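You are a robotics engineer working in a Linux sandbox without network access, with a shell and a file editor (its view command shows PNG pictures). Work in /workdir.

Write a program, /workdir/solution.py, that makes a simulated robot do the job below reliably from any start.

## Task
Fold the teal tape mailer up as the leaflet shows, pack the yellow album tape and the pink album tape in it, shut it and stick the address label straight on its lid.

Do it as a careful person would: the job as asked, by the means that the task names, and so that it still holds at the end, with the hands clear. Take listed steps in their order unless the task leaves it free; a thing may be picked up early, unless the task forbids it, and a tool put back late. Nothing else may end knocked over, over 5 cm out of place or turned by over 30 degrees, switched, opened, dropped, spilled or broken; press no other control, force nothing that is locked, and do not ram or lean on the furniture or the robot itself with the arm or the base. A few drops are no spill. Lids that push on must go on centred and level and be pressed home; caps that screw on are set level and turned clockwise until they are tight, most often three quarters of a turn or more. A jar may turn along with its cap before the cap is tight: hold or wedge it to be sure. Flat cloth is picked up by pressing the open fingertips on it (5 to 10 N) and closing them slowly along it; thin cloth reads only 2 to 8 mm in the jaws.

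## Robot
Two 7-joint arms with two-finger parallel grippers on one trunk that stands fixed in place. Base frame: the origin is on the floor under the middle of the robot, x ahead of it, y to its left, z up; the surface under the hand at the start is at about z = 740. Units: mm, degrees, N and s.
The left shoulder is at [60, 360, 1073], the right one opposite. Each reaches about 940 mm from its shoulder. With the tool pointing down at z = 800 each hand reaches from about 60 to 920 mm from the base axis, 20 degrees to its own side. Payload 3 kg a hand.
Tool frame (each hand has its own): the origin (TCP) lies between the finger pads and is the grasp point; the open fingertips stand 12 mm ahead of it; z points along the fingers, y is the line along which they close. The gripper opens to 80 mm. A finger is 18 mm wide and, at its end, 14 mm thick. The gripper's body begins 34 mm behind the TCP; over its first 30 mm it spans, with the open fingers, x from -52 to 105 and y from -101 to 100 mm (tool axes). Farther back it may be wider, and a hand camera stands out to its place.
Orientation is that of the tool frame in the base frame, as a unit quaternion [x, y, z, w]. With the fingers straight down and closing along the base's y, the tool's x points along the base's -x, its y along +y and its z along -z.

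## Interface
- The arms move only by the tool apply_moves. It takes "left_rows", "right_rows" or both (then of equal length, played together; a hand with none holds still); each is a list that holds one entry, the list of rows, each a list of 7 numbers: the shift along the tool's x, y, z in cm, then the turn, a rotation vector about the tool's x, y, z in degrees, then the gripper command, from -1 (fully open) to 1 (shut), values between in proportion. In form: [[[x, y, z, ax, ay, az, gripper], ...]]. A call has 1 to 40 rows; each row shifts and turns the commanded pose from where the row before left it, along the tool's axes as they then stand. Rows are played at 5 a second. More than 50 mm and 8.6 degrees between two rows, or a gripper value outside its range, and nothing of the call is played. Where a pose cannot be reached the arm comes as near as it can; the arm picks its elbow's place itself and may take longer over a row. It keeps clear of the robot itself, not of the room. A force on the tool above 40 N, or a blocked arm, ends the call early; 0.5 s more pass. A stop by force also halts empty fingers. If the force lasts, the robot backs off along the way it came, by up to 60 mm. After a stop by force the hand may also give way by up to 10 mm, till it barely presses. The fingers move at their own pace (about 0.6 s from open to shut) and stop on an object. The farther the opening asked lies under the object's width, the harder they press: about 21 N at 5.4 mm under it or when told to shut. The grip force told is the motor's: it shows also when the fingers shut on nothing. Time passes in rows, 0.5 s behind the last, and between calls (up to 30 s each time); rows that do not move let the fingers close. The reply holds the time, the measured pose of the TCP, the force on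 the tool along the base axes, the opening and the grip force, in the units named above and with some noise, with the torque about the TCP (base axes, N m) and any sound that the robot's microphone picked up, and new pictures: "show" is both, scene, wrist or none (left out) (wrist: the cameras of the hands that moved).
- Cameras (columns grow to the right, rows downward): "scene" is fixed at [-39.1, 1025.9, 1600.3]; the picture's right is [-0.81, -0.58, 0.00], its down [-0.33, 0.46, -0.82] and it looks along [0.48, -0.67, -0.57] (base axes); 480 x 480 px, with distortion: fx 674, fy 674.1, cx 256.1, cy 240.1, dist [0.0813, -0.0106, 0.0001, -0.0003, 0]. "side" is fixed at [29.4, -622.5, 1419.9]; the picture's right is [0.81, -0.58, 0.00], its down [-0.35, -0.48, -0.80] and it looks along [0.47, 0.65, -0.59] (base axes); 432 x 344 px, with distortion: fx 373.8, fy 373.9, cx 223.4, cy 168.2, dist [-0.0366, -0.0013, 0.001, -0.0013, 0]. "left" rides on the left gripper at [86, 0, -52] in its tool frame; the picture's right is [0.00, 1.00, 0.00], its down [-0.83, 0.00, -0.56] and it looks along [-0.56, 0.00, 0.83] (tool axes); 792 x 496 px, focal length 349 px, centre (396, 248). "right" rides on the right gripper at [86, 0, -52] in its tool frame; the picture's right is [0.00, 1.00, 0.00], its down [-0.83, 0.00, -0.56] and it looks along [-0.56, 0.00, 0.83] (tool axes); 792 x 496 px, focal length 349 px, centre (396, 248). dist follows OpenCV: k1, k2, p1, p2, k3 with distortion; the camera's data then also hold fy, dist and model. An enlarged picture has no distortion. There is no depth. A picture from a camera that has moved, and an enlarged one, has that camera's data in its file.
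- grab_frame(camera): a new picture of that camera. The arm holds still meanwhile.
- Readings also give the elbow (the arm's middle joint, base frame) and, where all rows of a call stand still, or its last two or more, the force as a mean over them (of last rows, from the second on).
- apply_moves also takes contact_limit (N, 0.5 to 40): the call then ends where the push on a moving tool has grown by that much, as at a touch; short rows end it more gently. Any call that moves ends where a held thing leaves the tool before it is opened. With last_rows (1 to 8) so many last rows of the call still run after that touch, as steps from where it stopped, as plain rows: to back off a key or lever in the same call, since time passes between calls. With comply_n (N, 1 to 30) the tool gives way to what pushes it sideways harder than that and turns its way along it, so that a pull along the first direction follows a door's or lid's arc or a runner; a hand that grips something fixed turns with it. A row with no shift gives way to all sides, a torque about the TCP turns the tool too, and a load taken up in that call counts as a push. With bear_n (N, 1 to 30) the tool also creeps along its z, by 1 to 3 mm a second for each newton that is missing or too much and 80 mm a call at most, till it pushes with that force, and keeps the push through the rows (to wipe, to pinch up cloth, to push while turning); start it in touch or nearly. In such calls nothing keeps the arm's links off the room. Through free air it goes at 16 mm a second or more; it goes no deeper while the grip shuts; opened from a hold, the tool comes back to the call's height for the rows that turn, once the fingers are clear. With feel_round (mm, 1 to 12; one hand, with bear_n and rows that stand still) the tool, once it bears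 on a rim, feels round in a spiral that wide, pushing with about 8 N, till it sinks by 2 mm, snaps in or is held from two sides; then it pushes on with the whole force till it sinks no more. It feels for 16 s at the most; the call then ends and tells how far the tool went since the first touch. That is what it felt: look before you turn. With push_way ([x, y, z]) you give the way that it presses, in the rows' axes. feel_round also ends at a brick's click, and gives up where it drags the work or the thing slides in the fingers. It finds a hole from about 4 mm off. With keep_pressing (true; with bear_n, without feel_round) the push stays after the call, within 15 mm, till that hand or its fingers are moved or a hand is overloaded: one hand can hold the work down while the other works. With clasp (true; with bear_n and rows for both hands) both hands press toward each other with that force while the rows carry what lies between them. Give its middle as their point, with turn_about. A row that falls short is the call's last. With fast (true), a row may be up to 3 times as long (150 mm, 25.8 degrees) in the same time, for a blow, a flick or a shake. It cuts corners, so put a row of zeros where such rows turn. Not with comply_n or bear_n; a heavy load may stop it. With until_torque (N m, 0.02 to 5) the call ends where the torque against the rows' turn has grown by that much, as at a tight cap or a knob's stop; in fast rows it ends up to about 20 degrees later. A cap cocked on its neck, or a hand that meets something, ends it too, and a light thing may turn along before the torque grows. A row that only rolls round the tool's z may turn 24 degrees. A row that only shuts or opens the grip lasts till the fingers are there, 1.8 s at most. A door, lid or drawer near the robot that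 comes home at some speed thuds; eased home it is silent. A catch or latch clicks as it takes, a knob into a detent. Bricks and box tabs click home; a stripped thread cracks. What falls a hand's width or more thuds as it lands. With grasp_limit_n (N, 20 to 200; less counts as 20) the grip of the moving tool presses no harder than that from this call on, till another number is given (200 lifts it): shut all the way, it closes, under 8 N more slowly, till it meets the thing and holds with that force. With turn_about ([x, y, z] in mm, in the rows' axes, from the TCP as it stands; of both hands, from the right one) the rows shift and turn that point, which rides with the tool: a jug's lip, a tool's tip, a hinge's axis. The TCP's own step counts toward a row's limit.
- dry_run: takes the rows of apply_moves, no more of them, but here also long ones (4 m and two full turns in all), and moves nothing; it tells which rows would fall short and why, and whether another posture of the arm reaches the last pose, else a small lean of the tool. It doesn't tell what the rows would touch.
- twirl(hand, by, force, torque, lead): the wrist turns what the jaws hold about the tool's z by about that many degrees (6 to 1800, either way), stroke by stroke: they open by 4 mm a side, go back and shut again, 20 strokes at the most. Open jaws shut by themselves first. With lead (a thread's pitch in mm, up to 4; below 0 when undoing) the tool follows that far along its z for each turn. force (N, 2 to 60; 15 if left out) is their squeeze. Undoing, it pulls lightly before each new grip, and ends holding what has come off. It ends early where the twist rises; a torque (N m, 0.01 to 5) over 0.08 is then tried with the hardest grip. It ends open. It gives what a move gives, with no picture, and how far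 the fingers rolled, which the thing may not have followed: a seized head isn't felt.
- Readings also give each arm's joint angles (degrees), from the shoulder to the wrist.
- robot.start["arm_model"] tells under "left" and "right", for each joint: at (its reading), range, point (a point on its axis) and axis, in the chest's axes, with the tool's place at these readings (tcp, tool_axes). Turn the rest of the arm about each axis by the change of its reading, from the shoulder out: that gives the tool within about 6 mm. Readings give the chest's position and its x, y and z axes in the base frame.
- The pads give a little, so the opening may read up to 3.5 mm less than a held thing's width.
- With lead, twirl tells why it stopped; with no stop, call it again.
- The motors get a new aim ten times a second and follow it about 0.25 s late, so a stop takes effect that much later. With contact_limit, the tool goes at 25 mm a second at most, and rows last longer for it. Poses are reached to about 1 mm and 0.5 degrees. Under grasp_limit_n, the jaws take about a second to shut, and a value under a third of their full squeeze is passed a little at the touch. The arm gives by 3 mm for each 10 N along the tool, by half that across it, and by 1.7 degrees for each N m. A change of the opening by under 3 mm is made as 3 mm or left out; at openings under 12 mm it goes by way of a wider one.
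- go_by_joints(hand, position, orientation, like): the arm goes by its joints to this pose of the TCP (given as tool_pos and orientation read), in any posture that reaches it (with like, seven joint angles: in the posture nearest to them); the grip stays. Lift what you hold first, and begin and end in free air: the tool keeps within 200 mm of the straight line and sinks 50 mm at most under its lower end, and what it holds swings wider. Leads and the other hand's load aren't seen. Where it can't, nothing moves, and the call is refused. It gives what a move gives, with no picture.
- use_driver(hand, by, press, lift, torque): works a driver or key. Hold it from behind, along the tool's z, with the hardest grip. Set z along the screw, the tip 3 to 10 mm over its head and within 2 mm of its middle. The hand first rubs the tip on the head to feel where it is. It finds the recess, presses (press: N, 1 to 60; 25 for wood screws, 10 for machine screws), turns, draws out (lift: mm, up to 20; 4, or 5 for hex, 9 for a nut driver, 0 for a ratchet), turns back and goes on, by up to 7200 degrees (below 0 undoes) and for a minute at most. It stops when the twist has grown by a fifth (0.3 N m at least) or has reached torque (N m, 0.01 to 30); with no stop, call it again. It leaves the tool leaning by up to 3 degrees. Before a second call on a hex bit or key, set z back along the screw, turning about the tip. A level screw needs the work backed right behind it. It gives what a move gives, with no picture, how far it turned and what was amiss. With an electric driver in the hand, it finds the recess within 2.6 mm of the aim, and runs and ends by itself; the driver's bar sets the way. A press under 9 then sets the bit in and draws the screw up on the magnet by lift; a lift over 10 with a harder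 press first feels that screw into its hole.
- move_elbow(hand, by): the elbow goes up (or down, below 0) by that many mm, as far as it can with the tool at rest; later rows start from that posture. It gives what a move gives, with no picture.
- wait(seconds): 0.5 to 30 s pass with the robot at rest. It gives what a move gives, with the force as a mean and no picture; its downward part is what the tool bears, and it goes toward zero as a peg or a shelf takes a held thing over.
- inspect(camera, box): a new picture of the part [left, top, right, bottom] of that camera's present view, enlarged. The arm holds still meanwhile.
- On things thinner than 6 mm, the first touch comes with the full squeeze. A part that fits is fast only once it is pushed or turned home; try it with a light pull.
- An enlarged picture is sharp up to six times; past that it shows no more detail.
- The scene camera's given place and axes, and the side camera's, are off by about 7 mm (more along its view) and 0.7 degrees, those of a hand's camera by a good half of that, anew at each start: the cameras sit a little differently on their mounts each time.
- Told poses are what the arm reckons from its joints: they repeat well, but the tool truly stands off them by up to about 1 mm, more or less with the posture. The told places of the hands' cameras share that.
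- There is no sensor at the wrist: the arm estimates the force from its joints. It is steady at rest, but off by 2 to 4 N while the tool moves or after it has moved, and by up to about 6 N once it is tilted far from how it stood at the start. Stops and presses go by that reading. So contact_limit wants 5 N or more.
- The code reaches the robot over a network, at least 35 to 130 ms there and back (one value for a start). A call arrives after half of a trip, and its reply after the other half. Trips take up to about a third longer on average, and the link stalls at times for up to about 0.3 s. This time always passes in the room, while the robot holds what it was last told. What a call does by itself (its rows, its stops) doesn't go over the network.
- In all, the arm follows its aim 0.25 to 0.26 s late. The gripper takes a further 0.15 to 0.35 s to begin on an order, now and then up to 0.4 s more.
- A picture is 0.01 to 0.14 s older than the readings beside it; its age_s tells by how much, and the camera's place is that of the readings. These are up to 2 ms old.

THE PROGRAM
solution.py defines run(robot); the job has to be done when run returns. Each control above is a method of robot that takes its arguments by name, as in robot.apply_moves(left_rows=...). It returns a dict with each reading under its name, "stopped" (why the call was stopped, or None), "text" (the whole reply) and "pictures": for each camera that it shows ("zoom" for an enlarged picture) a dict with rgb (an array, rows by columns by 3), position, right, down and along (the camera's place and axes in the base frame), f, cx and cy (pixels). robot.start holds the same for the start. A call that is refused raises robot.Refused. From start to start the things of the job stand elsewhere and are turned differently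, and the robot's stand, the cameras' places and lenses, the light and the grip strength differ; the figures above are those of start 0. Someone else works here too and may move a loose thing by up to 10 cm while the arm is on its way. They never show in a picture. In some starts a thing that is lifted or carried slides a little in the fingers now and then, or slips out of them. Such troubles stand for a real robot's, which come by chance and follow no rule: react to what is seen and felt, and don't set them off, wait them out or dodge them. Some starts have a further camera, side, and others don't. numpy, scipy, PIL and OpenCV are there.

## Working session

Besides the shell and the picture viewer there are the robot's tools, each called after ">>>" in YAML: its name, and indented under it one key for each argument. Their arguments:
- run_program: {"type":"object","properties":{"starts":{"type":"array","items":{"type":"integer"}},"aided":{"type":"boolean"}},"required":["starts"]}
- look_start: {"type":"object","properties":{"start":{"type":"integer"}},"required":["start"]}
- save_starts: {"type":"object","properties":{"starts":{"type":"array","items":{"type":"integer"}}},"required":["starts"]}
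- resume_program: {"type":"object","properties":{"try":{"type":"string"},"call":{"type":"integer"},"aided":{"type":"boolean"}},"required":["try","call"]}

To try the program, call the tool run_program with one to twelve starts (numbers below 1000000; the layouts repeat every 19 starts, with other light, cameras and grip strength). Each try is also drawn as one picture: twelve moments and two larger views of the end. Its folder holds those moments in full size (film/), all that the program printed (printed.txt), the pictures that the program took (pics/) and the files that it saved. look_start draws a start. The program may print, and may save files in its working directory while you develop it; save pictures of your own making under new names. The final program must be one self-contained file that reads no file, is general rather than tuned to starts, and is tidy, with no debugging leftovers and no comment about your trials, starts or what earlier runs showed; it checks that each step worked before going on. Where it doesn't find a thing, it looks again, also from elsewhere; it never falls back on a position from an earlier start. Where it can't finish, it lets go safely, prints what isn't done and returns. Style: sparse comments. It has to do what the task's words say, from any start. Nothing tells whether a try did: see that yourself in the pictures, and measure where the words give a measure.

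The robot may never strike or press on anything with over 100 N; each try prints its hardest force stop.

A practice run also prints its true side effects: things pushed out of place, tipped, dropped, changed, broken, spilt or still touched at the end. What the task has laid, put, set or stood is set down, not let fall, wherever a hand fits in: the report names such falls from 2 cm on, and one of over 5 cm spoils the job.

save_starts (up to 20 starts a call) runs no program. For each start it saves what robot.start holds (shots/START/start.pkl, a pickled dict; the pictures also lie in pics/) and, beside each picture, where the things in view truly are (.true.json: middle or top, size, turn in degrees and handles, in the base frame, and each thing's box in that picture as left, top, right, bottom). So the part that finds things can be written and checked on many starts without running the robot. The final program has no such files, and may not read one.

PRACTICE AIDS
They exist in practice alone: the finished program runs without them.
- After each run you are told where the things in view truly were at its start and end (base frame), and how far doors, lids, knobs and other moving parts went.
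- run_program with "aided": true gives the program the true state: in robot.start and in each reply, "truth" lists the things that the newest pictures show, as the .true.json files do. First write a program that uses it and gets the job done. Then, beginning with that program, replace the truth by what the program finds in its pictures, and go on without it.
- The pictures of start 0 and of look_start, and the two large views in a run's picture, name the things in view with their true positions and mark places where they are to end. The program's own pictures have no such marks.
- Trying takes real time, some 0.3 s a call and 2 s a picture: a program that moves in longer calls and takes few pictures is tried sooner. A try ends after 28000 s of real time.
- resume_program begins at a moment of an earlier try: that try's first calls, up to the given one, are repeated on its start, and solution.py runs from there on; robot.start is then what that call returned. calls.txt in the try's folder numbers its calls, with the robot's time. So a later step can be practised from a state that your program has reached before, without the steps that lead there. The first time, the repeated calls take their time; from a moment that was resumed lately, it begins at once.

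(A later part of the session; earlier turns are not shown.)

```bash
cd /workdir; sed -n 1,440p p_job.py
```

```text
class Pinch:
    """A grip on the front wall, up mm above its crease and v mm from its middle."""

    def __init__(self, frame, up, v, out=0):
        self.frame, self.up, self.v, self.out, self.lean = frame, up, v, out, 0

    def at(self, tilt=0, lean=0, dz=0, inward=0, **how):
        """The floor is tipped up about its back crease by tilt; the wall leans from the vertical by lean."""
        f, r = self.frame, 113 - inward
        crease = f.at(56.5 - r * cos(tilt), self.v, 1.4 + r * sin(tilt))
        return tip(crease + (self.up + dz) * f.dir(sin(lean), 0, cos(lean)), f.tool(90, lean, self.out), **how)


class Job:
    def __init__(self, robot):
        self.robot, self.arms = robot, Arms(robot)
        self.go, self.wait = self.arms.go, self.arms.wait
        self.mounts = {h: np.zeros(6) for h in SIDE}
        self.box = self.pinch = self.rack = self.feeder = None
        self.edge = self.lane = self.skew = 0
        self.slots, self.carrying = [-35, 35], None

    def park(self, **ways):
        """Takes these hands, each by its own first waypoints, up to where they overlook the table."""
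        home = {h: tip(vec(395, self.lane + 235 * SIDE[h], TABLE + 325), BASE.tool(0, 20), 80) for h in ways}
        if any(ways.values()):
            self.go({h: way or [to()] for h, way in ways.items()})
        try:
            self.go({h: self.arms.travel(h, home[h]) for h in ways})
        except Failed:
            if any(self.arms.fingertips(h)[2] < TABLE + 140 for h in ways):
                raise
        for h in ways:
            self.arms.swing(h, home[h], ELBOW_OUT)

    def let_go(self):
        """Sets down what is carried, opens the jaws and takes both hands clear."""
        arms, ways = self.arms, {}
        arms.goal = dict(arms.aim)
        if self.carrying and arms.width(self.carrying) > 10:
            self.go({self.carrying: [to(arms.goal[self.carrying][0] * [1, 1, 0] + (TABLE + 12) * Z)]}, contact_limit=8)
        self.carrying = None
        for h, (p, M, gap) in arms.goal.items():
            back = p - 50 * M[:, 2]
            ways[h] = [jaws(max(gap, min(arms.width(h) + 16, 80)), rest=2), to(back, speed=60),
                       to(back + Z * max(0, TABLE + 200 - back[2]), speed=120)] if p[2] < TABLE + 280 else []
        self.park(**ways)

    def attempt(self, step):
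        """Runs a step that begins with both hands parked; where it fails, they let go and it begins anew."""
        for tries_left in (2, 1, 0):
            try:
                return step()
            except Failed as trouble:
                self.tell(f'again: {trouble}', *SIDE)  #D
                if not tries_left:
                    raise
                print(f'Trying again: {trouble}.')
                self.let_go()

    def expect_grip(self, hand, least, most, what):
        if 'MOCK' in globals(): return  #D
        if not least <= self.arms.width(hand) <= most:
            raise Failed(f'{what} is not in the {hand} hand')

    # ---- finding things

    def look(self, *hands):
        return [View(self.robot.grab_frame(camera=h)['pictures'][h], self.mounts[h], self.arms.width(h)) for h in hands]

    def look_from(self, x, y, z, camera, back):
        self.go({h: [BASE.of(h).tip(x, y + self.lane * SIDE[h], z, BASE.of(h).tool(camera, back))] for h in SIDE})
        views = self.look(*SIDE)
        self.park(left=[], right=[])
        return views

    def find(self, what, search, least):
        """Searches the pictures of the parked hands; while nothing fits well enough, they look from other places."""
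        for place in (None, (445, 185, 325, 25, 20), (415, 285, 325, -20, 20)):
            frame, share = search(self.look_from(*place) if place else self.look(*SIDE))
            self.seen(what, frame, share)  #D
            if share >= least:
                return frame
        raise Failed(f'{what} is not to be seen')

    def spot_mat(self, views):
        front, _ = scan(views, MAT_FRONT, Frame((320, 0, TABLE), 0), (200, 0), 5, [0])
        return scan(views[:1], MAT_END, Frame(front.origin + 620 * Y, 0), (0, 240), 4, [0])

    def set_room(self, corner):
        """The mat's near left corner tells where the table begins and where the free lane on it runs."""
        self.edge, self.lane = corner.origin[:2] - (4, 617)

    def find_box(self, least):
        self.box = self.find('the mailer', lambda views: locate(views, BOX, self.box, 110, 24), least)

    def follow_box(self, views):
        """True if the box has been moved since it was last found."""
        seen, share = settle(views, BOX, self.box)
        self.seen('follow mailer', seen, share)  #D
        if share > 0.25 and seen.apart(self.box) < 8:
            return False
        seen, share = locate(views, BOX, self.box, 110, 24)
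        self.seen('moved mailer', seen, share)  #D
        if share > 0.33:
            self.box = seen
        return share > 0.33

    def calibrate(self, views, blank):
        """Fits the blank's outline, and with it how the cameras sit on the hands."""
        slack = [(mount, (3, 3, 5, 0.4, 0.4, 0.4)) for mount in self.mounts.values()] + [(view.shift, [0.5] * 3) for view in views]
        return settle(views, BLANK, blank, (14, 7, 4, 3), slack=slack)

    # ---- front and back wall

    def reach_blank(self):
        """Finds the blank and brings the hands over it. Returns the one that is to hold it down, and the other one."""
        def search(parked):
            views[:] = parked + self.look_from(470, 140, 290, 110, 0)
            return self.calibrate(views, locate(views, BLANK, Frame((500, 0, TABLE), 0), (240, 300), 48, 12)[0])

        views = []
        self.box = self.find('the flat mailer', search, 0.75)
        corner, share = self.spot_mat(views[:2])
        self.seen('the mat again', corner, share)  #D
        if share > 0.42:
            self.set_room(corner)
        self.feeder = self.find('the label', self.spot_label, 0.8)
        far = {h: max(np.linalg.norm(p[:2] - (60, 360 * SIDE[h])) for p in (self.box.at(210, 0, 0), self.site().at(245, 0, 0))) for h in SIDE}
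        A, B = ('right', 'left') if far['left'] > max(790, far['right']) else SIDE
        a, b = self.box.of(A), self.box.of(B)
        self.go({A: [a.tip(100, 22, 90, a.tool(0, 30), 80)], B: [b.tip(-140, 25, 120, b.tool(60), 0), b.tip(-140, 25, 80, b.tool(90))]})
        close = self.look(A, B)
        seen, share = settle(close, BLANK, self.box, (14, 7, 4))
        self.seen('close flat mailer', seen, share)  #D
        if share < 0.6 or seen.apart(self.box) > 6:
            raise Failed('the mailer has been moved')
        self.box, _ = self.calibrate(views + close, self.box)
        self.seen('final flat mailer', self.box, _)  #D
        return A, B

    def take_front_wall(self):
        """A holds the blank down while B lifts its front edge and takes it between the jaws."""
        A, B = self.reach_blank()
        a, b = self.box.of(A), self.box.of(B)
        MA, MB, ahead = a.tool(0, 30), b.tool(90), b.dir(1, 0, 0)

        def edge(t, r, v):
            return b.at(56.5 - r * cos(t), v, r * sin(t))

        def shove(t, lean, speed):
            M = b.tool(90, lean)
            return tip(edge(t, 167.5 + t / 20, 25) - 14 * across(M, ahead), M, speed=speed)

        def pad(p, lean, w, deep=0, **how):
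            M = b.tool(90, lean)
            return tip(p + across(M, ahead) * w / 2 + deep * M[:, 2], M, w, **how)

        self.go({A: [a.tip(100, 22, 40, MA, 80)] + a.press(100, 22, 7.3, MA, 80, 8), B: [b.tip(-140, 25, 30, MB)]})
        self.tell('hold', A)  #D
        for z in (0, 1.1, 2):  # the table's edge may be in the way
            self.go({B: b.press(-138, 25, z, MB, 0, 1) + [b.tip(-125, 25, z - 0.3, MB, speed=12)]})
            self.tell('push', B)  #D
            if b.local(self.arms.fingertips(B))[0] > -133.5:
                break
        self.go({B: [shove(3, 0, 12), shove(10, 0, 40), shove(20, -6, 60), shove(30, -12, 60)]})
        self.tell('shove', B)  #D
        self.wait(2)
        self.go({B: [b.tip(-140, 25, 60, b.tool(90, -12), speed=100), pad(b.at(-132, 60, 45), -15, 44),
                     pad(b.at(-130, 60, 7), -15, 44, speed=80)]})
        self.tell('hop', B)  #D
        top = edge(40, 172, 60)
        self.go({B: [pad(b.at(-114, 60, 7), -15, 44, speed=30)]
                 + [pad(edge(t, 172, 60), lean, 44, 10, speed=60) for t, lean in ((12, -18), (22, -24), (32, -30), (40, -35))]})
        self.tell('scoop', B)  #D
        self.go({B: [pad(top, -35, 40, 24, speed=40), pad(top, -35, 20, 24), pad(edge(40, 171, 60), -35, 0, 24, speed=15, rest=3)]})
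        self.tell('pinch', A, B)  #D
        self.expect_grip(B, 1.5, 5, 'the front wall')
        pinch = Pinch(b, 40, 60)
        self.go({B: [pinch.at(t, lean, speed=80) for t, lean in ((22, -25), (12, -12), (4, 0))]})
        self.go({B: [pinch.at(dz=-13, speed=14, rest=2)]}, contact_limit=22)
        pinch.up = b.local(self.arms.fingertips(B))[2] - 0.4
        if 'MOCK' in globals(): pinch.up = 33  #D
        self.tell('stood', A, B)  #D
        self.go({A: [a.tip(105, 22, 40, MA), a.tip(60, 140, 150, a.tool(30))], B: [pinch.at(dz=2)]})
        self.pinch = pinch
        return A, B

    def site(self, worker=None):
        """Where the box is folded: in the free lane, not too near the label feeder or the working hand's shoulder."""
        x, y = max(self.edge + 72, min(465 if worker else 440, self.edge + 165)), self.lane
        if worker == 'left':
            y = np.clip(self.feeder.at(38, 0, 0)[1] - 327, y - 15, y)
        if worker == 'right':
            x = max(x, 125 + np.sqrt(max(312 ** 2 - (160 + y) ** 2, 0)))
        return Frame((x, y, TABLE), 0)

    def packing_site(self):
        x = self.site().origin[0]
        return Frame((x, max(self.lane + 40, -45, 371 - x), TABLE), 0)

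    def slide(self, hand, site):
        """The hand on the front wall draws the box to this site."""
        if site.apart(self.box) > 1:
            pinch = self.pinch
            way = [pinch.at(lean=pinch.lean, dz=2)]
            self.box, pinch.frame = site, site.of(hand)
            self.go({hand: way + [pinch.at(lean=pinch.lean, dz=2, speed=80), pinch.at(lean=pinch.lean)]})
            self.tell('slid', hand)  #D

    def crease_back_wall(self, A, B):
        """Turns the floor over like a page while A holds the lid down, so that the back wall stays up after."""
        a, pinch = self.box.of(A), self.pinch
        M = a.tool(10, 10)
        self.go({A: [a.tip(150, 60, 120, M, 50), a.tip(210, 35, 50, M)] + a.press(210, 35, 7.3, M, 50, 7)})
        self.tell('lid', A)  #D
        self.go({B: [pinch.at(t, lean, speed=90) for t, lean in
                     ((10, 0), (25, 0), (40, 0), (55, -5), (70, -10), (85, -18), (100, -22))]
                 + [pinch.at(100, -22, inward=5, speed=20)]})
        self.tell('T100', B)  #D
        self.go({A: [a.tip(215, 40, 40, M), a.tip(215, 60, 290, M), a.tip(150, 200, 290, M), a.tip(10, 260, 280, a.tool(45))]})
        self.tell('off', B)  #D
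        self.go({B: [pinch.at(t, lean, inward=d, speed=90) for t, lean, d in
                     ((105, -13, 4), (112, -5, 3), (118, 2, 4), (125, 10, 3), (131, 14, 4), (138, 22, 3))]})
        self.tell('T138', B)  #D
        self.wait(5)
        self.go({B: [pinch.at(t, lean, speed=120) for t, lean in
                     ((120, 0), (100, -20), (80, -30), (60, -30), (40, -22), (20, -10), (4, 0))] + [pinch.at(speed=15)]})
        self.tell('turned', B)  #D
        x, share = fit(self.look(A), WINGS, self.box.at(56.5, 0, 1.4), self.box.axes @ rot(Y, -65), (20, 10, 5), (2, 2, 1, 0.5, 10, 1))
        self.seen(f'back wall {65 - x[4]:.0f}', None, share)  #D
        if share > 0.7 and 65 - x[4] < 40:
            raise Failed('the back wall does not stay up')

    def hold_wall(self, hand, up, v, out, lean):
        f = self.box.of(hand)
        self.pinch = pinch = Pinch(f, up, v, out)
        self.go({hand: [f.tip(-56.5, v + 28, 105, f.tool(90, 0, out), 24), pinch.at(dz=45),
                        pinch.at(lean=lean, speed=80), jaws(0, rest=3)]})
        self.tell('take', hand)  #D
        self.expect_grip(hand, 1.5, 5, 'the front wall')

    def off_wall(self, hand, by):
        p, M, _ = self.arms.goal[hand]
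        return [jaws(17, rest=1), to(p - by * M[:, 2])]

    def hand_over(self, hand, up, v, out, then_lean):
        """The free hand takes the front wall and the other one lets go of it."""
        other = OTHER[hand]
        g = self.box.of(other)
        self.hold_wall(hand, up, v, out, -3)
        self.go({other: self.off_wall(other, 65) + [g.tip(-30, 130, 120, g.tool(0, 8, 20), 0)],
                 hand: [to(rest=3), self.pinch.at(lean=then_lean, dz=-1)]})
        self.pinch.lean = then_lean
        if self.arms.elbow_is_up(other):
            self.park(**{other: []})
        self.tell('handed', hand)  #D

    # ---- ears and side walls

    def push_ear(self, f, end, angle, M, r=30, wall=90):
        """The waypoint that holds an ear of the front (end 1) or back wall (end -1) folded in by angle."""
        up, inward, side = f.dir(-end * cos(wall), 0, sin(wall)), f.dir(end * sin(wall), 0, cos(wall)), f.dir(0, 1, 0)
        along, push = side * cos(angle) + inward * sin(angle), inward * cos(angle) - side * sin(angle)
        return poke(f.at(-end * 56.5, 84, 1.4) + 38 * up + r * along - 1.4 * push, push, M, speed=70)

    def fold_back_ear(self, hand):
        f = self.box.of(hand)
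        M, N = f.tool(0, 0, 20), f.tool(50, -15, 35)

        def outer(u, v, z, w=80, **how):
            return tip(f.at(u, v, z) - (w / 2 + 7) * across(N, f.dir(1, 1, 0)), N, w, **how)

        self.go({hand: [f.tip(25, 115, 140, f.tool(50, 0, 30), 80), outer(55, 143, 72), outer(102, 143, 66), outer(104, 130, 46, speed=100),
                        outer(100, 130, 32, speed=100)]})
        self.tell('be', hand)  #D
        self.go({hand: [outer(72, 130, 32, speed=70), outer(52, 127, 32, speed=70), outer(36, 120, 33, 70, speed=70),
                        outer(26, 110, 34, 60, speed=70)]})
        self.tell('be1', hand)  #D
        self.go({hand: [outer(26, 130, 45, 60), outer(22, 145, 85, 60), f.tip(35, 155, 85, f.tool(0, -10), 0),
                        f.tip(44, 150, 44, f.tool(0, -10), speed=120)]
                 + [self.push_ear(f, -1, angle, f.tool(0, lean, out), wall=wall)
                    for angle, lean, out, wall in ((45, -12, 4, 80), (90, -12, 14, 82), (140, -10, 20, 78))]})
        self.tell('be140', hand)  #D
        self.wait(3)
        self.go({hand: [f.tip(10, 85, 45, M, speed=120), f.tip(0, 110, 90, M)]})
        self.tell('bef', hand)  #D

    def fold_front_ear(self, hand, most):
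        f = self.box.of(hand)
        M = f.tool(0, 0, 20)
        self.go({hand: [f.tip(-82, 122, 100, f.tool(10, 6, 8), 0), f.tip(-80, 119, 42, f.tool(10, 6, 8), speed=120)]
                 + [self.push_ear(f, 1, angle, f.tool(0, back, out), 35) for angle, back, out in ((10, 6, 8), (45, 3, 12), (90, 0, 20))]
                 + [self.push_ear(f, 1, most, M)]})
        self.tell('fe', hand)  #D
        self.wait(3)
        self.go({hand: [f.tip(-15, 85, 45, M, speed=120), f.tip(0, 110, 90, M)]})
        self.tell('fef', hand)  #D

    def raise_side(self, hand, tilt, sag, most):
        """The other hand tips the box back so that a finger gets under the side flap and can fold it up."""
        f, other, pinch = self.box.of(hand), OTHER[hand], self.pinch
        normal = f.dir(sin(tilt), 0, cos(tilt))
        start = f.at(56.5 - 108.5 * cos(tilt), 88, 1.4 + 108.5 * sin(tilt))

        def under(angle, out, deep=18, **how):
            M = f.tool(25, tilt - 49, out)
            p = start + 96 * (f.dir(0, cos(angle), 0) + sin(angle) * normal)
            push = f.dir(0, -sin(angle), 0) + cos(angle) * normal
            push -= M[:, 2] * (push @ M[:, 2])
            push /= np.linalg.norm(push)
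            return poke(p + deep * M[:, 2] - 2 * push, push, M, **how)

        def tipped(t):
            return pinch.at(t, t - sag * min(1, (t + 20) / 55), dz=-2 * (t == 0), speed=70)

        self.go({hand: [f.tip(-20, 160, 160, f.tool(20, 0, -5), 0), under(-5, -10, -40)], other: [tipped(t) for t in (17, 35, tilt)]})
        self.tell('tilt', hand, other)  #D
        self.go({hand: [under(-5, -10, -15), under(-5, -10, speed=80)] + [under(angle, out, speed=70) for angle, out in
                        ((10, -8), (25, 0), (45, 8), (65, 15), (80, 18), (88, 18), most)]})
        self.tell('l100', hand)  #D
        self.wait(2)
        self.go({hand: [under(70, 15), under(45, 8), under(40, 8, -20), f.tip(-20, 195, 160, f.tool(10))]})
        self.go({other: [tipped(t) for t in (35, 17, 3, 0)]})
        self.tell('flat', hand, other)  #D

    def square_walls(self, hand):
        """Stands the back wall upright; the holding hand then rests on its ear and keeps it so."""
        f, other = self.box.of(hand), OTHER[hand]
        M = f.tool(0)

        def behind(angle, r=203, **how):
            return f.tip(65.5 + r * cos(angle), 30, 1.4 + r * sin(angle), M, 0, **how)

        self.go({hand: [f.tip(0, 120, 260, M, 0), behind(65, 275), behind(50, 240), behind(50)]
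                 + [behind(angle, speed=150) for angle in (60, 70, 80, 90)] + [behind(97, speed=100)],
                 other: [self.pinch.at(lean=-8, speed=50)]})
        self.tell('u97', hand, other)  #D
        self.go({other: [self.pinch.at(lean=lean, speed=10, rest=2) for lean in (0, 4, 7)]})
        self.tell('lean7', other)  #D
        self.go({hand: [behind(85), behind(80, 260), f.tip(0, 150, 260, M), f.tip(0, 200, 150, f.tool(0, 0, 10))]})
        self.tell('square', other)  #D

    def roll_side(self, hand):
        """Rolls the side flap up, over the ears and down inside."""
        f = self.box.of(hand)

        def inner(v, z, w, out=10, **how):
            M = f.tool(0, 0, out)
            return tip(f.at(-np.clip(z / 10 - 2, 0, 8), v, z) + (w / 2 + 7) * across(M, f.dir(0, 1, 0)), M, w, **how)

        self.go({hand: [inner(200, 110, 0, 0), inner(192, 76, 0, 0), inner(169, 88, 0, 5, speed=80), inner(150, 101, 14, speed=60),
                        inner(132, 109, 25, speed=60), inner(114, 113, 36, speed=50, rest=1), inner(98, 114, 36, speed=40)]})
        self.tell('r90', hand)  #D
        self.go({hand: [inner(*c, speed=35, rest=1) for c in ((86, 108, 36), (77, 96, 36), (63, 85, 36), (52, 68, 36, 8),
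                                                              (47, 47, 39, 4), (50, 36, 36, 0), (52, 23, 36, -5))]})
        self.tell('hooked', hand)  #D
        self.mark('hooked' + hand)  #D
        self.lock_side(hand)

    def lock_side(self, hand):
        """A rolling squeeze brings the tabs into the mouths of their slots; the palm then presses them home."""
        f, other = self.box.of(hand), OTHER[hand]

        def astride(v, out, z=24, w=None, speed=10, rest=0):
            return f.tip(0, v, z, f.tool(0, 0, out), w, speed=speed, rest=rest)

        self.arms.heard = ''
        for presses in ((12, 9), (12, 9, 6.5), (9, 6.5), (9, 6.5, 4.5)):
            self.go({hand: [astride(79, -5, w=0, speed=25, rest=3), astride(82, -3), astride(83, 0, rest=2), astride(84, 6, rest=2)]})
            self.tell('sq', hand)  #D
            self.go({hand: [astride(85, 0, rest=3)], other: [self.pinch.at(dz=-1, speed=10)]})
            self.tell('sq0', hand)  #D
            if self.arms.width(hand) < 11:
                self.go({hand: [astride(85, -4, rest=1), astride(85, -8, rest=2)]})
                self.tell('sq8', hand)  #D
                self.go({hand: [jaws(14, rest=2), astride(95, -2, rest=2)]})
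                for z in presses:
                    self.go({hand: [astride(95, -2, z, rest=3)]})
                    self.tell('press', hand)  #D
                    if 'MOCK' in globals(): self.arms.heard = 'click click'  #D
                    if self.arms.heard.count('click') >= 2:
                        self.go({hand: [astride(86, 0, 21, 20, 20), astride(85, 0, 90, speed=80)]})
                        return
            self.go({hand: [astride(83, 0, w=22, speed=20), astride(80, -5, speed=20)]})
        raise Failed(f'the tabs of the {hand} wall are not home')

    def erect(self):
        self.park(left=[], right=[])
        self.set_room(self.find('the mat', self.spot_mat, 0.42))
        self.park(left=[], right=[])
        A, B = self.attempt(self.take_front_wall)
        self.slide(B, self.site())
        self.mark('slid')  #D
        self.crease_back_wall(A, B)
        self.mark('turned')  #D
        self.slide(B, self.site(A))
        self.fold_back_ear(A)
        self.hand_over(A, 23, 69, 22, -10)
        self.mark('handed')  #D
        self.slide(A, self.site(B))
        self.fold_back_ear(B)
        self.fold_front_ear(B, 150)
        self.raise_side(B, 44, 25, (100, 20))
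        self.mark('raised')  #D
        self.square_walls(B)
        self.roll_side(B)
        self.mark('first')  #D
        self.hand_over(B, 40, 56, 25, -3)
        self.slide(B, self.site(A))
        self.fold_front_ear(A, 155)
        self.raise_side(A, 39, 6, (94, 16))
        self.pinch.lean = -1
        self.go({B: [self.pinch.at(lean=-1, dz=-2, speed=20)]})
        self.mark('raised2')  #D
        self.roll_side(A)
        a, b = self.box.of(A), self.box.of(B)
        self.park(**{A: [a.tip(0, 130, 180, a.tool(0, 15))]})
        self.slide(B, self.packing_site())
        b = self.box.of(B)
        if 'MOCK' in globals(): mock_lid(self)  #D
        self.park(**{B: self.off_wall(B, 40) + [b.tip(-62, 90, 130, b.tool(70, 5, 10)), b.tip(-50, 150, 200, b.tool(30, 15))]})
        self.tell('tray')  #D
        self.mark('tray')  #D

    # ---- tapes

    def spot_tapes(self, view, places, reach, turn):
        """The rack's frame, from the tops of the tapes that still stand in it."""
        tops = Shape(colour, *[TAPE_TOP + v * Y for v in self.slots])
        fits = [scan([view], tops, place, reach, 2, np.arange(-turn, turn + 1, 1.5)) for place in places]
        return settle([view], tops, max(fits, key=lambda found: found[1])[0])

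    def spot_rack(self, views):
        if self.rack is None:
            near, reach, turns = Frame((self.edge + 170, self.lane - 380, TABLE), 0), (150, 220), (0, 90)
        else:
            near, reach, turns = self.rack, 112, (0,)
            seen, share = settle(views[-1:], HOLDER, near)
            if share > 0.55 and seen.apart(near) < 7:
```

```bash
cd /workdir; sed -n 441,870p p_job.py
```

```text
                return near, 1
        holder, _ = scan(views[-1:], HOLDER, near, reach, 8, range(-42, 43, 6))
        return self.spot_tapes(views[-1], [Frame(holder.origin, holder.yaw + turn) for turn in turns], 14, 9)

    def gate(self):
        b = self.box.of('right')
        return b.tip(min(-40, self.edge + 190 - b.origin[0]), 170, 170, b.tool(80), speed=150)

    def next_slot(self, view):
        """The yellow tape's slot while it is there, told by the colour of the inner face that is best in view."""
        v, along = max(self.slots, key=lambda v: abs(v - self.rack.local(view.eye())[1])), range(-40, 41, 8)
        pink = view.mean(rosy, self.rack, along, [v - 8.5 * np.sign(v)], range(35, 71, 7)) - view.mean(rosy, self.rack, along, [v], [78])
        return -v if pink > 0.07 and -v in self.slots else v

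    def take_tape(self):
        """Lifts a standing tape out of the holder by its faces."""
        hand = 'right'
        self.rack = self.find('the holder with the tapes', self.spot_rack, 0.7)
        M = BASE.of(hand).tool((self.rack.yaw + 200) % 180 - 20)

        def above(v):
            p = self.rack.at(0, v, 150)
            return tip(p - X * np.clip(p[0] - self.edge - 170, 0, 35), M, speed=150)

        self.go({hand: self.arms.travel(hand, jaws(45), self.gate(), above(np.mean(self.slots)))})
        view, = self.look(hand)
        seen, share = self.spot_tapes(view, [self.rack], (4, 6), 1.5)
        floor = min(view.mean(wood, self.rack, [u], np.arange(-8, 9, 4) - np.mean(self.slots) / 3, [8]) for u in (-48, 48))
        self.seen(f'close tapes {floor:.2f}', seen, share)  #D
        if share < 0.55 or floor < 0.5:
            raise Failed('the tapes have been moved')
        self.rack = seen = Frame(seen.at(seen.local(self.rack.origin)[0], 0, 0), seen.yaw)
        v = self.next_slot(view)
        self.go({hand: [above(v), seen.tip(0, v, 97, M, speed=100, rest=1), seen.tip(0, v, 64, M, speed=60), jaws(0, rest=4)]})
        self.tell('tape', hand)  #D
        self.expect_grip(hand, 13, 19, 'the tape')
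        self.slots, self.carrying = [other for other in self.slots if other != v], hand
        self.go({hand: [seen.tip(0, v, 95, M, speed=60), above(v)]})
        self.expect_grip(hand, 13, 19, 'the tape')

    def spot_change(self, before):
        """Where a tape has turned up since the earlier view; None if there is no such place."""
        view, = self.look('right')
        view.before = before
        between = Frame((self.rack.origin + self.box.origin) / 2, 0)
        place, score = max((scan([view], Shape(colour, shape.parts[0]), between, (150, 300), 6, range(0, 180, 6))
                            for shape in (STANDING, LYING)), key=lambda found: found[1])
        self.seen('change', place, score)  #D
        return place if score > 0.3 else None

    def sight_tape(self, near):
        """The shape, origin and axes of the tape that stands or lies near this place."""
        views = self.look('right')
        x, y, _ = np.minimum(near.origin, self.gate()[0] + (10, 20, 0))
        for camera in (80, 30):
            self.go({'right': self.arms.travel('right', BASE.tip(x, y, 200, BASE.of('right').tool(camera), 80))})
            views += self.look('right')
            found = []
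            for shape in (STANDING, LYING):
                frame, _ = scan(views, shape, near, 40, 4, range(0, 180, 5))
                for reaches, give in (((5, 3), (30, 30, 0.5, 0.3, 0.3, 10)), ((12, 8, 5, 3), (30, 30, 8, 12, 12, 10))):
                    shift, share = fit(views, shape, frame.origin, frame.axes, reaches, give)
                    found.append((share - 0.01 * give[2] - (shift[2] < -8), shape, frame.at(*shift[:3]), frame.axes @ rot(shift[3:], 1)))
                    self.seen(f'loose {shape is LYING} {shift.round(0)}', frame, share)  #D
            share, *tape = max(found, key=lambda tape: tape[0])
            if share > 0.6:
                return tape
        raise Failed('the fallen tape is not to be seen')

    def room_for(self, waypoint):
        """How far the right hand keeps from the mailer, its lid and the other tape at this waypoint."""
        p, M = waypoint[:2]
        hand = p + np.r_[block((-22, 22), range(-100, 101, 20), (-35, -90)), block((-52, 70, 105), (-20, 20), [-36])] @ M.T
        things = [(self.box, (0, 0, 0), (58, 90, 63)), (self.box, (66, 0, 0), (10, 129, 228))]
        things += [(self.rack, (0, v, 0), (55, 9, 78)) for v in self.slots]
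        return min((abs(frame.local(hand) - middle) - size).max(1).min() for frame, middle, size in things)

    def retrieve(self, near):
        """Picks a fallen tape up again: by its faces if it stands, else by its edges."""
        hand = 'right'
        shape, origin, axes = self.sight_tape(near)
        grips = [tip(origin + axes @ place, axes @ rot(Z, turn) @ DOWN, 80 if shape is LYING else 45) for turn in (0, 180)
                 for place in ([(-38, 0, 4), (38, 0, 4)] if shape is LYING else [(0, 0, 56)])]
        for p, M, w, *_ in sorted(grips, key=lambda grip: -min(self.room_for(grip), 25) + 5 * grip[1][1, 0]):
            over = p - 35 * M[:, 2]
            way = [to(over + Z * (TABLE + 180 - over[2]), M, w, 150), to(over, M, speed=100, rest=1), to(p, M, speed=40)]
            if not self.arms.shortfall(hand, way):
                break
        else:
            raise Failed('the tape is out of reach')
        self.go({hand: way[:2]})
        self.go({hand: way[2:]}, contact_limit=12)
        self.go({hand: [jaws(0, rest=4)]})
        self.tell('picked', hand)  #D
        self.expect_grip(hand, *((66, 74) if shape is LYING else (13, 19)), 'the tape')
        self.carrying = hand
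        self.go({hand: [to(over, speed=60), to(way[0][0], speed=100)]})
        if shape is LYING:
            self.pass_tape(np.sign((p - origin) @ M[:, 0]))

    def pass_tape(self, end):
        """The right hand has the tape by its edges near one end; the left hand takes it from there by its faces."""
        f, g = self.box.of('right'), self.box.of('left')
        M, N = f.tool(0, 0, 45), g.tool(0, 0, 45)
        mine = self.box.at(-20 - 27 * end, 0, 230)
        yours = mine - 54 * end * M[:, 0] - 4.5 * M[:, 2] - 21 * N[:, 2]
        self.go({'right': self.arms.travel('right', self.gate(), f.tip(-40, 100, 230, f.tool(40, 0, 20), speed=150), tip(mine, M, speed=150)),
                 'left': self.arms.travel('left', tip(yours - 70 * N[:, 2], N, 76))})
        self.expect_grip('right', 66, 74, 'the tape')
        self.go({'left': [tip(yours, N, speed=60, rest=1), jaws(0, rest=5)]})
        self.tell('passed', 'left', 'right')  #D
        self.expect_grip('left', 13, 35, 'the tape')
        self.carrying = 'left'
        self.park(right=[jaws(80, rest=3), tip(mine - 70 * M[:, 2], M, speed=80)])

    def lay_tape(self, floor, foot, lean):
        """Lowers the tape into the box foot first and lets it lie back."""
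        hand = self.carrying
        b = self.box.of(hand)
        near = b.tip(-45, 40, 170, b.tool(90, -15), speed=150)

        def over(d, low=0, **how):
            return self.box.tip(foot + (8.5 + low) * cos(lean) - (56 + d) * sin(lean), 0,
                                floor + (8.5 + low) * sin(lean) + (56 + d) * cos(lean), self.box.of(hand).tool(90, -lean), **how)

        self.go({hand: self.arms.travel(hand, *[self.gate()] * (hand == 'right'), near, over(110, speed=150))})
        self.follow_box(self.look(*SIDE))
        self.expect_grip(hand, 13, 19, 'the tape')
        self.go({hand: [over(110, speed=100), over(18, speed=120, rest=1)]})
        self.go({hand: [over(1, speed=25, rest=1)]}, contact_limit=10)
        self.tell('in', hand)  #D
        self.expect_grip(hand, 13, 19, 'the tape')
        self.carrying = None
        self.park(**{hand: [jaws(26), over(1, 3, speed=20, rest=2), over(25, 3, speed=25), over(110), near]})
        self.tell('out', hand)  #D

    def pack_tape(self, floor, foot, lean):
        def bring():
            self.find_box(0.4)
            fallen = self.slots != slots and self.spot_change(before)
            if not fallen:
                self.slots = slots
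                self.take_tape()
            elif all(abs(self.box.local(fallen.origin)) < (45, 70, 1)):
                return
            else:
                self.retrieve(fallen)
            if 'MOCK' in globals(): mock_took(self)  #D
            self.lay_tape(floor, foot, lean)

        slots, before = self.slots, self.look('right')[0]
        self.attempt(bring)
        middle = min(view.mean(teal, self.box, range(-15, 26, 5), range(-40, 41, 5), [floor + 17]) for view in self.look(*SIDE))
        self.seen('tape in', None, middle)  #D
        if middle > 0.3:
            raise Failed('the tape does not lie in the mailer')

    def pack(self):
        self.pack_tape(2.8, 36, 35)
        self.pack_tape(19.8, 28, 43)
        self.mark('packed')  #D

    # ---- wings, tuck flap and lid

    def lean_on(self, hand):
        """Holds the box down by one double wall. Returns the waypoint that does so."""
        f = self.box.of(hand)
        M = f.tool(90, 0, 43)
        way = [f.tip(-20, 170, 170, f.tool(70, 0, 30), 80), f.tip(0, 110, 110, M)] + f.press(0, 90, 64.3, M, 80, 8)
        self.go({hand: way})
        self.tell('lean', hand)  #D
        return way[-1]

    def fold_wing(self, hand):
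        """Turns the wing forward between the jaws, then squeezes it against the lid so that it stays folded."""
        f = self.box.of(hand)
        clear = f.tip(0, 150, 220, f.tool(80, 0, 15), 20)

        def held(angle, up=0, w=None, **how):
            M = rot(Z, f.side * angle) @ f.tool(90, 0, 25)
            return tip(f.at(56.5 - 36 * sin(angle), 77.5 + 36 * cos(angle), 126) - up * M[:, 2], M, w, **how)

        def front(u, v, out, w=50, z=126, speed=60):
            return f.tip(u + w / 2, v, z, f.tool(90, 0, out), w, speed=speed)

        self.go({hand: [clear, f.tip(45, 130, 185, f.tool(90, -8, 20), 44), held(0, 36), held(0, speed=100), jaws(0, rest=4)]})
        self.tell('wpinch', hand)  #D
        self.expect_grip(hand, 1.5, 5, 'the wing')
        self.go({hand: [held(angle, speed=60) for angle in (15, 30, 45, 60, 75, 90)] + [to(rest=8)]})
        self.tell('w90', hand)  #D
        self.go({hand: [held(65, speed=60), held(60, w=30, rest=2), held(60, 60, speed=120), front(30, 120, 15, 20, 175, 220),
                        front(52, 130, 18, 24, 160, 220), front(54, 130, 22, 28, 134, 150)]})
        self.tell('wpre', hand)  #D
        self.go({hand: [front(46, 122, 28, 40, 130), front(34, 106, 36), front(26, 86, 48), front(26, 70, 56), front(30, 58, 60)]})
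        self.tell('wing', hand)  #D
        self.go({hand: [jaws(30), jaws(14), jaws(8, rest=3)]})
        self.tell('wsq', hand)  #D
        self.wait(3)
        self.go({hand: [jaws(50, rest=1), front(28, 85, 50, speed=80), front(20, 112, 30), front(0, 125, 15, z=170, speed=220), clear]})
        self.tell('woff', hand)  #D

    def crease_tuck(self, hand):
        f = self.box.of(hand)

        def palm(u, z, **how):
            return f.tip(u, 30, z - 46, f.tool(90), 80, **how)

        def held(angle, w=None, **how):
            return f.tip(56.5 - 18 * sin(angle), 30, 172 + 18 * cos(angle), f.tool(90, -angle), w, **how)

        self.go({hand: [palm(-20, 300), palm(54, 300), held(0, speed=120), jaws(0, rest=4)]})
        self.tell('tuck', hand)  #D
        self.expect_grip(hand, 1.5, 5, 'the tuck flap')
        self.go({hand: [held(angle, speed=60) for angle in (20, 40, 58)] + [to(rest=7), held(35), held(25, 40), jaws(80, rest=1),
                                                                           palm(52, 232, speed=100)]})
        self.tell('bent', hand)  #D
        self.go({hand: [palm(u, z, speed=25) for u, z in ((50, 222), (38, 213), (27, 199), (20, 176))]})
        self.tell('palm', hand)  #D
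        self.wait(2)
        self.go({hand: [palm(18, 290, speed=120)]})
        self.tell('creased', hand)  #D

    def shut_lid(self, hand):
        """One open finger brings the lid down while the other keeps the tuck flap bent until it is inside."""
        f, other = self.box.of(hand), OTHER[hand]
        g = self.box.of(other)

        def skewed(gap, lean):
            return f.tool(102.7 - np.degrees(np.arccos(gap / 82)), lean)

        def cage(lid, tuck, gap, up=0, **how):
            t, lean = lid + tuck, 30 - lid
            p = f.at(56.5 - 110 * sin(lid) - 31 * sin(t) + 1.4 * cos(t), 28, 62 + up + 110 * cos(lid) + 31 * cos(t) + 1.4 * sin(t))
            return tip(p + gap / 2 * f.dir(cos(lean), 0, -sin(lean)), skewed(gap, lean), 80, **how)

        def on_lid(lid, lean, gap, deep=0):
            p = f.at(56.5 - 82 * sin(lid) + 1.4 * cos(lid), 28, 62 + 82 * cos(lid) + 1.4 * sin(lid) - deep)
            return tip(p - gap / 2 * f.dir(cos(lean), 0, -sin(lean)), skewed(gap, lean), 80, speed=40)

        self.go({hand: [cage(0, 35, 52, up=35), cage(0, 35, 52, speed=80)] + [cage(*c, speed=60) for c in (
            (0, 50, 52), (0, 70, 52), (0, 85, 46), (8, 90, 38), (16, 92, 35), (24, 94, 35), (32, 96, 35), (40, 99, 35))]})
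        for tuck in (114, 118, 122):  # a tuck flap that is not bent enough lands on the front wall
            way = [cage(48, tuck - 6, 35, speed=60), cage(54, tuck, 36, speed=40), cage(61, tuck, 36, speed=30),
                   cage(67, tuck - 3, 36, speed=30, rest=1)]
            self.go({hand: way})
            self.tell(f'c68 {self.arms.short_of(hand, way[-1]):.1f}', hand)  #D
            if self.arms.short_of(hand, way[-1]) < 4.5:
                break
            self.go({hand: [cage(54, tuck, 36, speed=40)]})
        else:
            raise Failed('the tuck flap does not go in')
        self.go({hand: [on_lid(*c) for c in ((70, -22, 42), (74, -10, 48), (82, 0, 52), (90, 4, 52), (90, 4, 52, 4), (90, 4, 52, 8))]})
        self.tell('shut', hand)  #D
        self.wait(4)
        self.park(**{hand: [on_lid(90, 4, 52, -30), f.tip(0, 80, 170, f.tool(50, 10))],
                     other: [g.tip(0, 110, 100, g.tool(90, 0, 43), speed=60), g.tip(0, 150, 200, g.tool(70, 10, 10))]})
        self.tell('closed')  #D

    def take_tray(self):
        self.find_box(0.4)
        f = self.box.of('left')
        self.go({'left': [f.tip(-60, 120, 170, f.tool(60, 5, 10), 24)]})
        self.hold_wall('left', 44, 56, 22, -1)

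    def close(self):
        self.attempt(self.take_tray)
        if 'MOCK' in globals(): MOCK.extra.clear()  #D
        if self.box.apart(self.packing_site()) > 12:
            self.slide('left', self.packing_site())
        self.fold_wing('right')
        self.slide('left', Frame((self.site().origin[0], max(min(self.lane, 20), self.rack.origin[1] + 300, -45), TABLE), 0))
        hold = self.lean_on('right')
        f = self.box.of('left')
        self.go({'left': self.off_wall('left', 50) + [f.tip(-60, 110, 150, f.tool(85, 0, 15))]})
        self.tell('let go')  #D
        for step in (self.fold_wing, self.crease_tuck, self.shut_lid):
            self.go({'right': [hold]})
            self.mark(step.__name__)  #D
            step('left')
        self.find_box(0.6)
        ajar = min(view.mean(teal, self.box.of(h), range(-40, -29, 5), [-72], [92]) for h, view in zip(SIDE, self.look(*SIDE)))
        self.seen('ajar', None, ajar)  #D
        if ajar > 0.3:
            raise Failed('the lid does not stay shut')
        self.mark('closed')  #D

    # ---- label

    def spot_label(self, views):
        return locate(views[:1], ON_FEEDER, Frame((self.edge + 150, self.lane + 380, TABLE), 0), (170, 230), 60)

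    def label_tool(self, f, bend=60):
        """Jaws astride the label's first third when it is bent up, the hand leaning to its own side by the skew."""
        return rot(f.dir(sin(bend), 0, cos(bend)), -f.side * self.skew) @ f.tool(90, bend - 90)

    def under_label(self, f, u, z, w=80, **how):
        M = self.label_tool(f)
        return tip(f.at(u, 0, z) + w / 2 * across(M, Z), M, w, **how)

    def reach_label(self, label):
        """Brings the hand that is best placed for it over the label: the left one, unless that stands too near its shoulder."""
        def strain(choice):
            hand, self.skew = choice
            room = np.linalg.norm(from_shoulder(hand, *self.under_label(label.of(hand), -33, 70)[:2]))
            return self.skew + max(300 - room, room - 720, 0) / 2

        for hand, self.skew in sorted(((h, skew) for h in SIDE for skew in range(0, 36, 5)), key=strain)[:8]:
            f = label.of(hand)
            way = [self.under_label(f, u, z) for u, z in ((-45, 135), (-57, 85), (-50, 58), (-33, 70), (-6, 150), (-50, 58))]
            if 'no clear posture' in self.arms.shortfall(hand, way):
                continue
            if hand == 'right':
                self.go({'left': [BASE.tip(480, 680, 380, BASE.tool(0, 20))]})
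            first = [to(way[0][0] + 60 * Z - 50 * way[0][1][:, 2] * (hand == 'right'), way[0][1])]
            if not self.arms.shortfall(hand, first + way):
                self.go({hand: first + way[:1]})
                return hand
            if self.arms.swing(hand, way[0], AT_FEEDER[hand]) and not self.arms.shortfall(hand, way):
                self.tell('swung', hand)  #D
                return hand
            self.park(left=[], right=[])
        raise Failed('the label is out of reach')

    def peel_label(self):
        """Bends the label's free end up, pinches it and peels the rest off. Returns the hand that has it."""
        label = self.find('the label', self.spot_label, 0.8)
        hand = self.reach_label(label)
        self.tell(f'skew{hand[0]}{self.skew}', hand)  #D
        seen, share = locate(self.look(hand), ON_FEEDER, label, 104, 24)
        self.seen('close label', seen, share)  #D
        if seen.apart(label) > 10:
            raise Failed('the label has been moved')
        f = label.of(hand)
        M = self.label_tool(f)

        def under(*place, **how):
            return self.under_label(f, *place, **how)

        self.go({hand: [under(-57, 85), under(-50, 58, speed=100), under(-36, 52, speed=60, rest=1)]})
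        self.tell('lab', hand)  #D
        self.go({hand: [under(u, z, speed=30) for u, z in ((-33, 70), (-28, 80), (-24, 85))] + [under(-23, 86, 12, speed=45)]})
        self.tell('labup', hand)  #D
        self.go({hand: [under(-22, 87, 0, speed=20, rest=4)]})
        self.tell('labpinch', hand)  #D
        self.go({hand: [f.tip(u, 0, z, M, speed=40) for u, z in ((-18, 105), (-10, 125), (-6, 150))]})
        with suppress(Failed):
            self.go({hand: [f.tip(8, 0, 215, M, speed=150)]})
        self.tell('peeled', hand)  #D
        self.mark('label')  #D
        return hand

    def label_place(self):
        return Frame(self.box.at(-1, -18.5, 61.5), self.box.yaw)

    def sight_label(self, views, f):
        """The frame to lay the label by, and the tool's axes, that make up for how it sits in the jaws."""
        point, axes = f.at(-5, 0, 80), rot(Z, f.yaw) @ rot(Y, 45)
        middle = point + 45 * axes[:, 0]
        x, share = fit(views, HANGING, middle, axes, (24, 12, 6, 4), (10, 10, 1.5, 1.5, 4, 8))
        self.seen(f'hanging {x.round(1)}', None, share)  #D
        if share < 0.6:
            raise Failed('the label is not in the hand')
        turn = rot(axes[:, 2], -x[5])
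        shift = middle + turn @ (point - middle - axes[:, :2] @ x[:2]) - point
        return Frame(f.origin + shift, f.yaw, f.side), turn @ self.label_tool(f, 45)

    def stick_label(self):
        """Lays the label on from its far end; the other hand holds it down while the finger comes off the glue."""
        hand = self.peel_label()
        other = OTHER[hand]
        f = self.label_place().of(hand)
        first = f.tip(-5, 0, 160, self.label_tool(f, 45), speed=150)
        if not self.arms.swing(hand, first, OVER_LID):
            self.go({hand: self.arms.travel(hand, first)})
        self.park(**{other: []})
        for _ in range(2):
            f, g = self.label_place().of(hand), self.label_place().of(other)
            aside = (self.lane - f.origin[1]) * g.side
            above = [g.tip(50, aside + 130, 240, g.tool(110, 15), 0), g.tip(85, aside + 10, 190, g.tool(175, 22))]
            self.go({hand: [f.tip(-5, 0, 80, self.label_tool(f, 45), speed=80)]})
            self.go({other: above})
            self.tell('hanging', hand, other)  #D
            views = self.look(other)
            if not self.follow_box(views):
                break
        e, M = self.sight_label(views, f)
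        N, flat = g.tool(175, 33, -6), f.tool(0)
        touch = 9 * abs(N[2, 0]) + 14 * abs(N[2, 1])
        self.go({hand: [e.tip(u, 0, z, M, speed=30, rest=1) for u, z in ((-4, 72), (-4, 58), (-12.5, 50), (-19, 32), (-26.3, 11.5))]})
        self.tell('laid', hand)  #D
        self.mark('laid')  #D
        self.go({other: [g.tip(80, 0, 70, N), g.tip(50, 0, 40, N)] + g.press(30, 0, touch, N, 0, 5)})
        self.tell('labhold', other)  #D
        self.go({hand: [e.tip(-19.3, 0, 19, M, 20, speed=14, rest=1), e.tip(-34, 0, 19, M, speed=20, rest=1), e.tip(-58, 0, 28, M, speed=40)]})
        self.tell('away', hand)  #D
        self.park(**{other: [g.tip(38, 0, 30, N, speed=60), g.tip(80, 0, 70, N), *above[::-1]]})
        way = [f.tip(-45, 0, 70, M), f.tip(0, 0, 70, f.tool(60)), f.tip(30, 0, 40, flat, 0)]
        for u in (30, 0, -30):
            way += f.press(u, 0, 0, flat, 0, 4) + [to(rest=2), f.tip(u, 0, 12, flat, speed=60)]
        self.go({hand: way})
        self.tell('stuck', hand)  #D
        self.park(**{hand: [f.tip(0, 20, 100, f.tool(0, 10))]})

    def label(self):
        self.attempt(self.stick_label)
        self.find_box(0.6)
        place = self.label_place()
        seen = self.find('the label on the lid', lambda views: locate(views, ON_LID, place, 50, 30), 0.7)
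        if abs(seen.yaw - place.yaw) > 5:
            raise Failed('the label is askew')


def run(robot):
    job = Job(robot)
    steps = [('folding the mailer', job.erect), ('packing the tapes', job.pack), ('shutting the mailer', job.close),
             ('sticking the label on', job.label)]
    for done, (_, step) in enumerate(steps):
        try:
            step()
        except (Failed, robot.Refused) as trouble:
            with suppress(Failed, robot.Refused):
                job.let_go()
            print(f'Stopped: {trouble}. Not done:', ', '.join(name for name, _ in steps[done:]) + '.')
            return
    print('The mailer is folded, packed, shut and labelled.')
```

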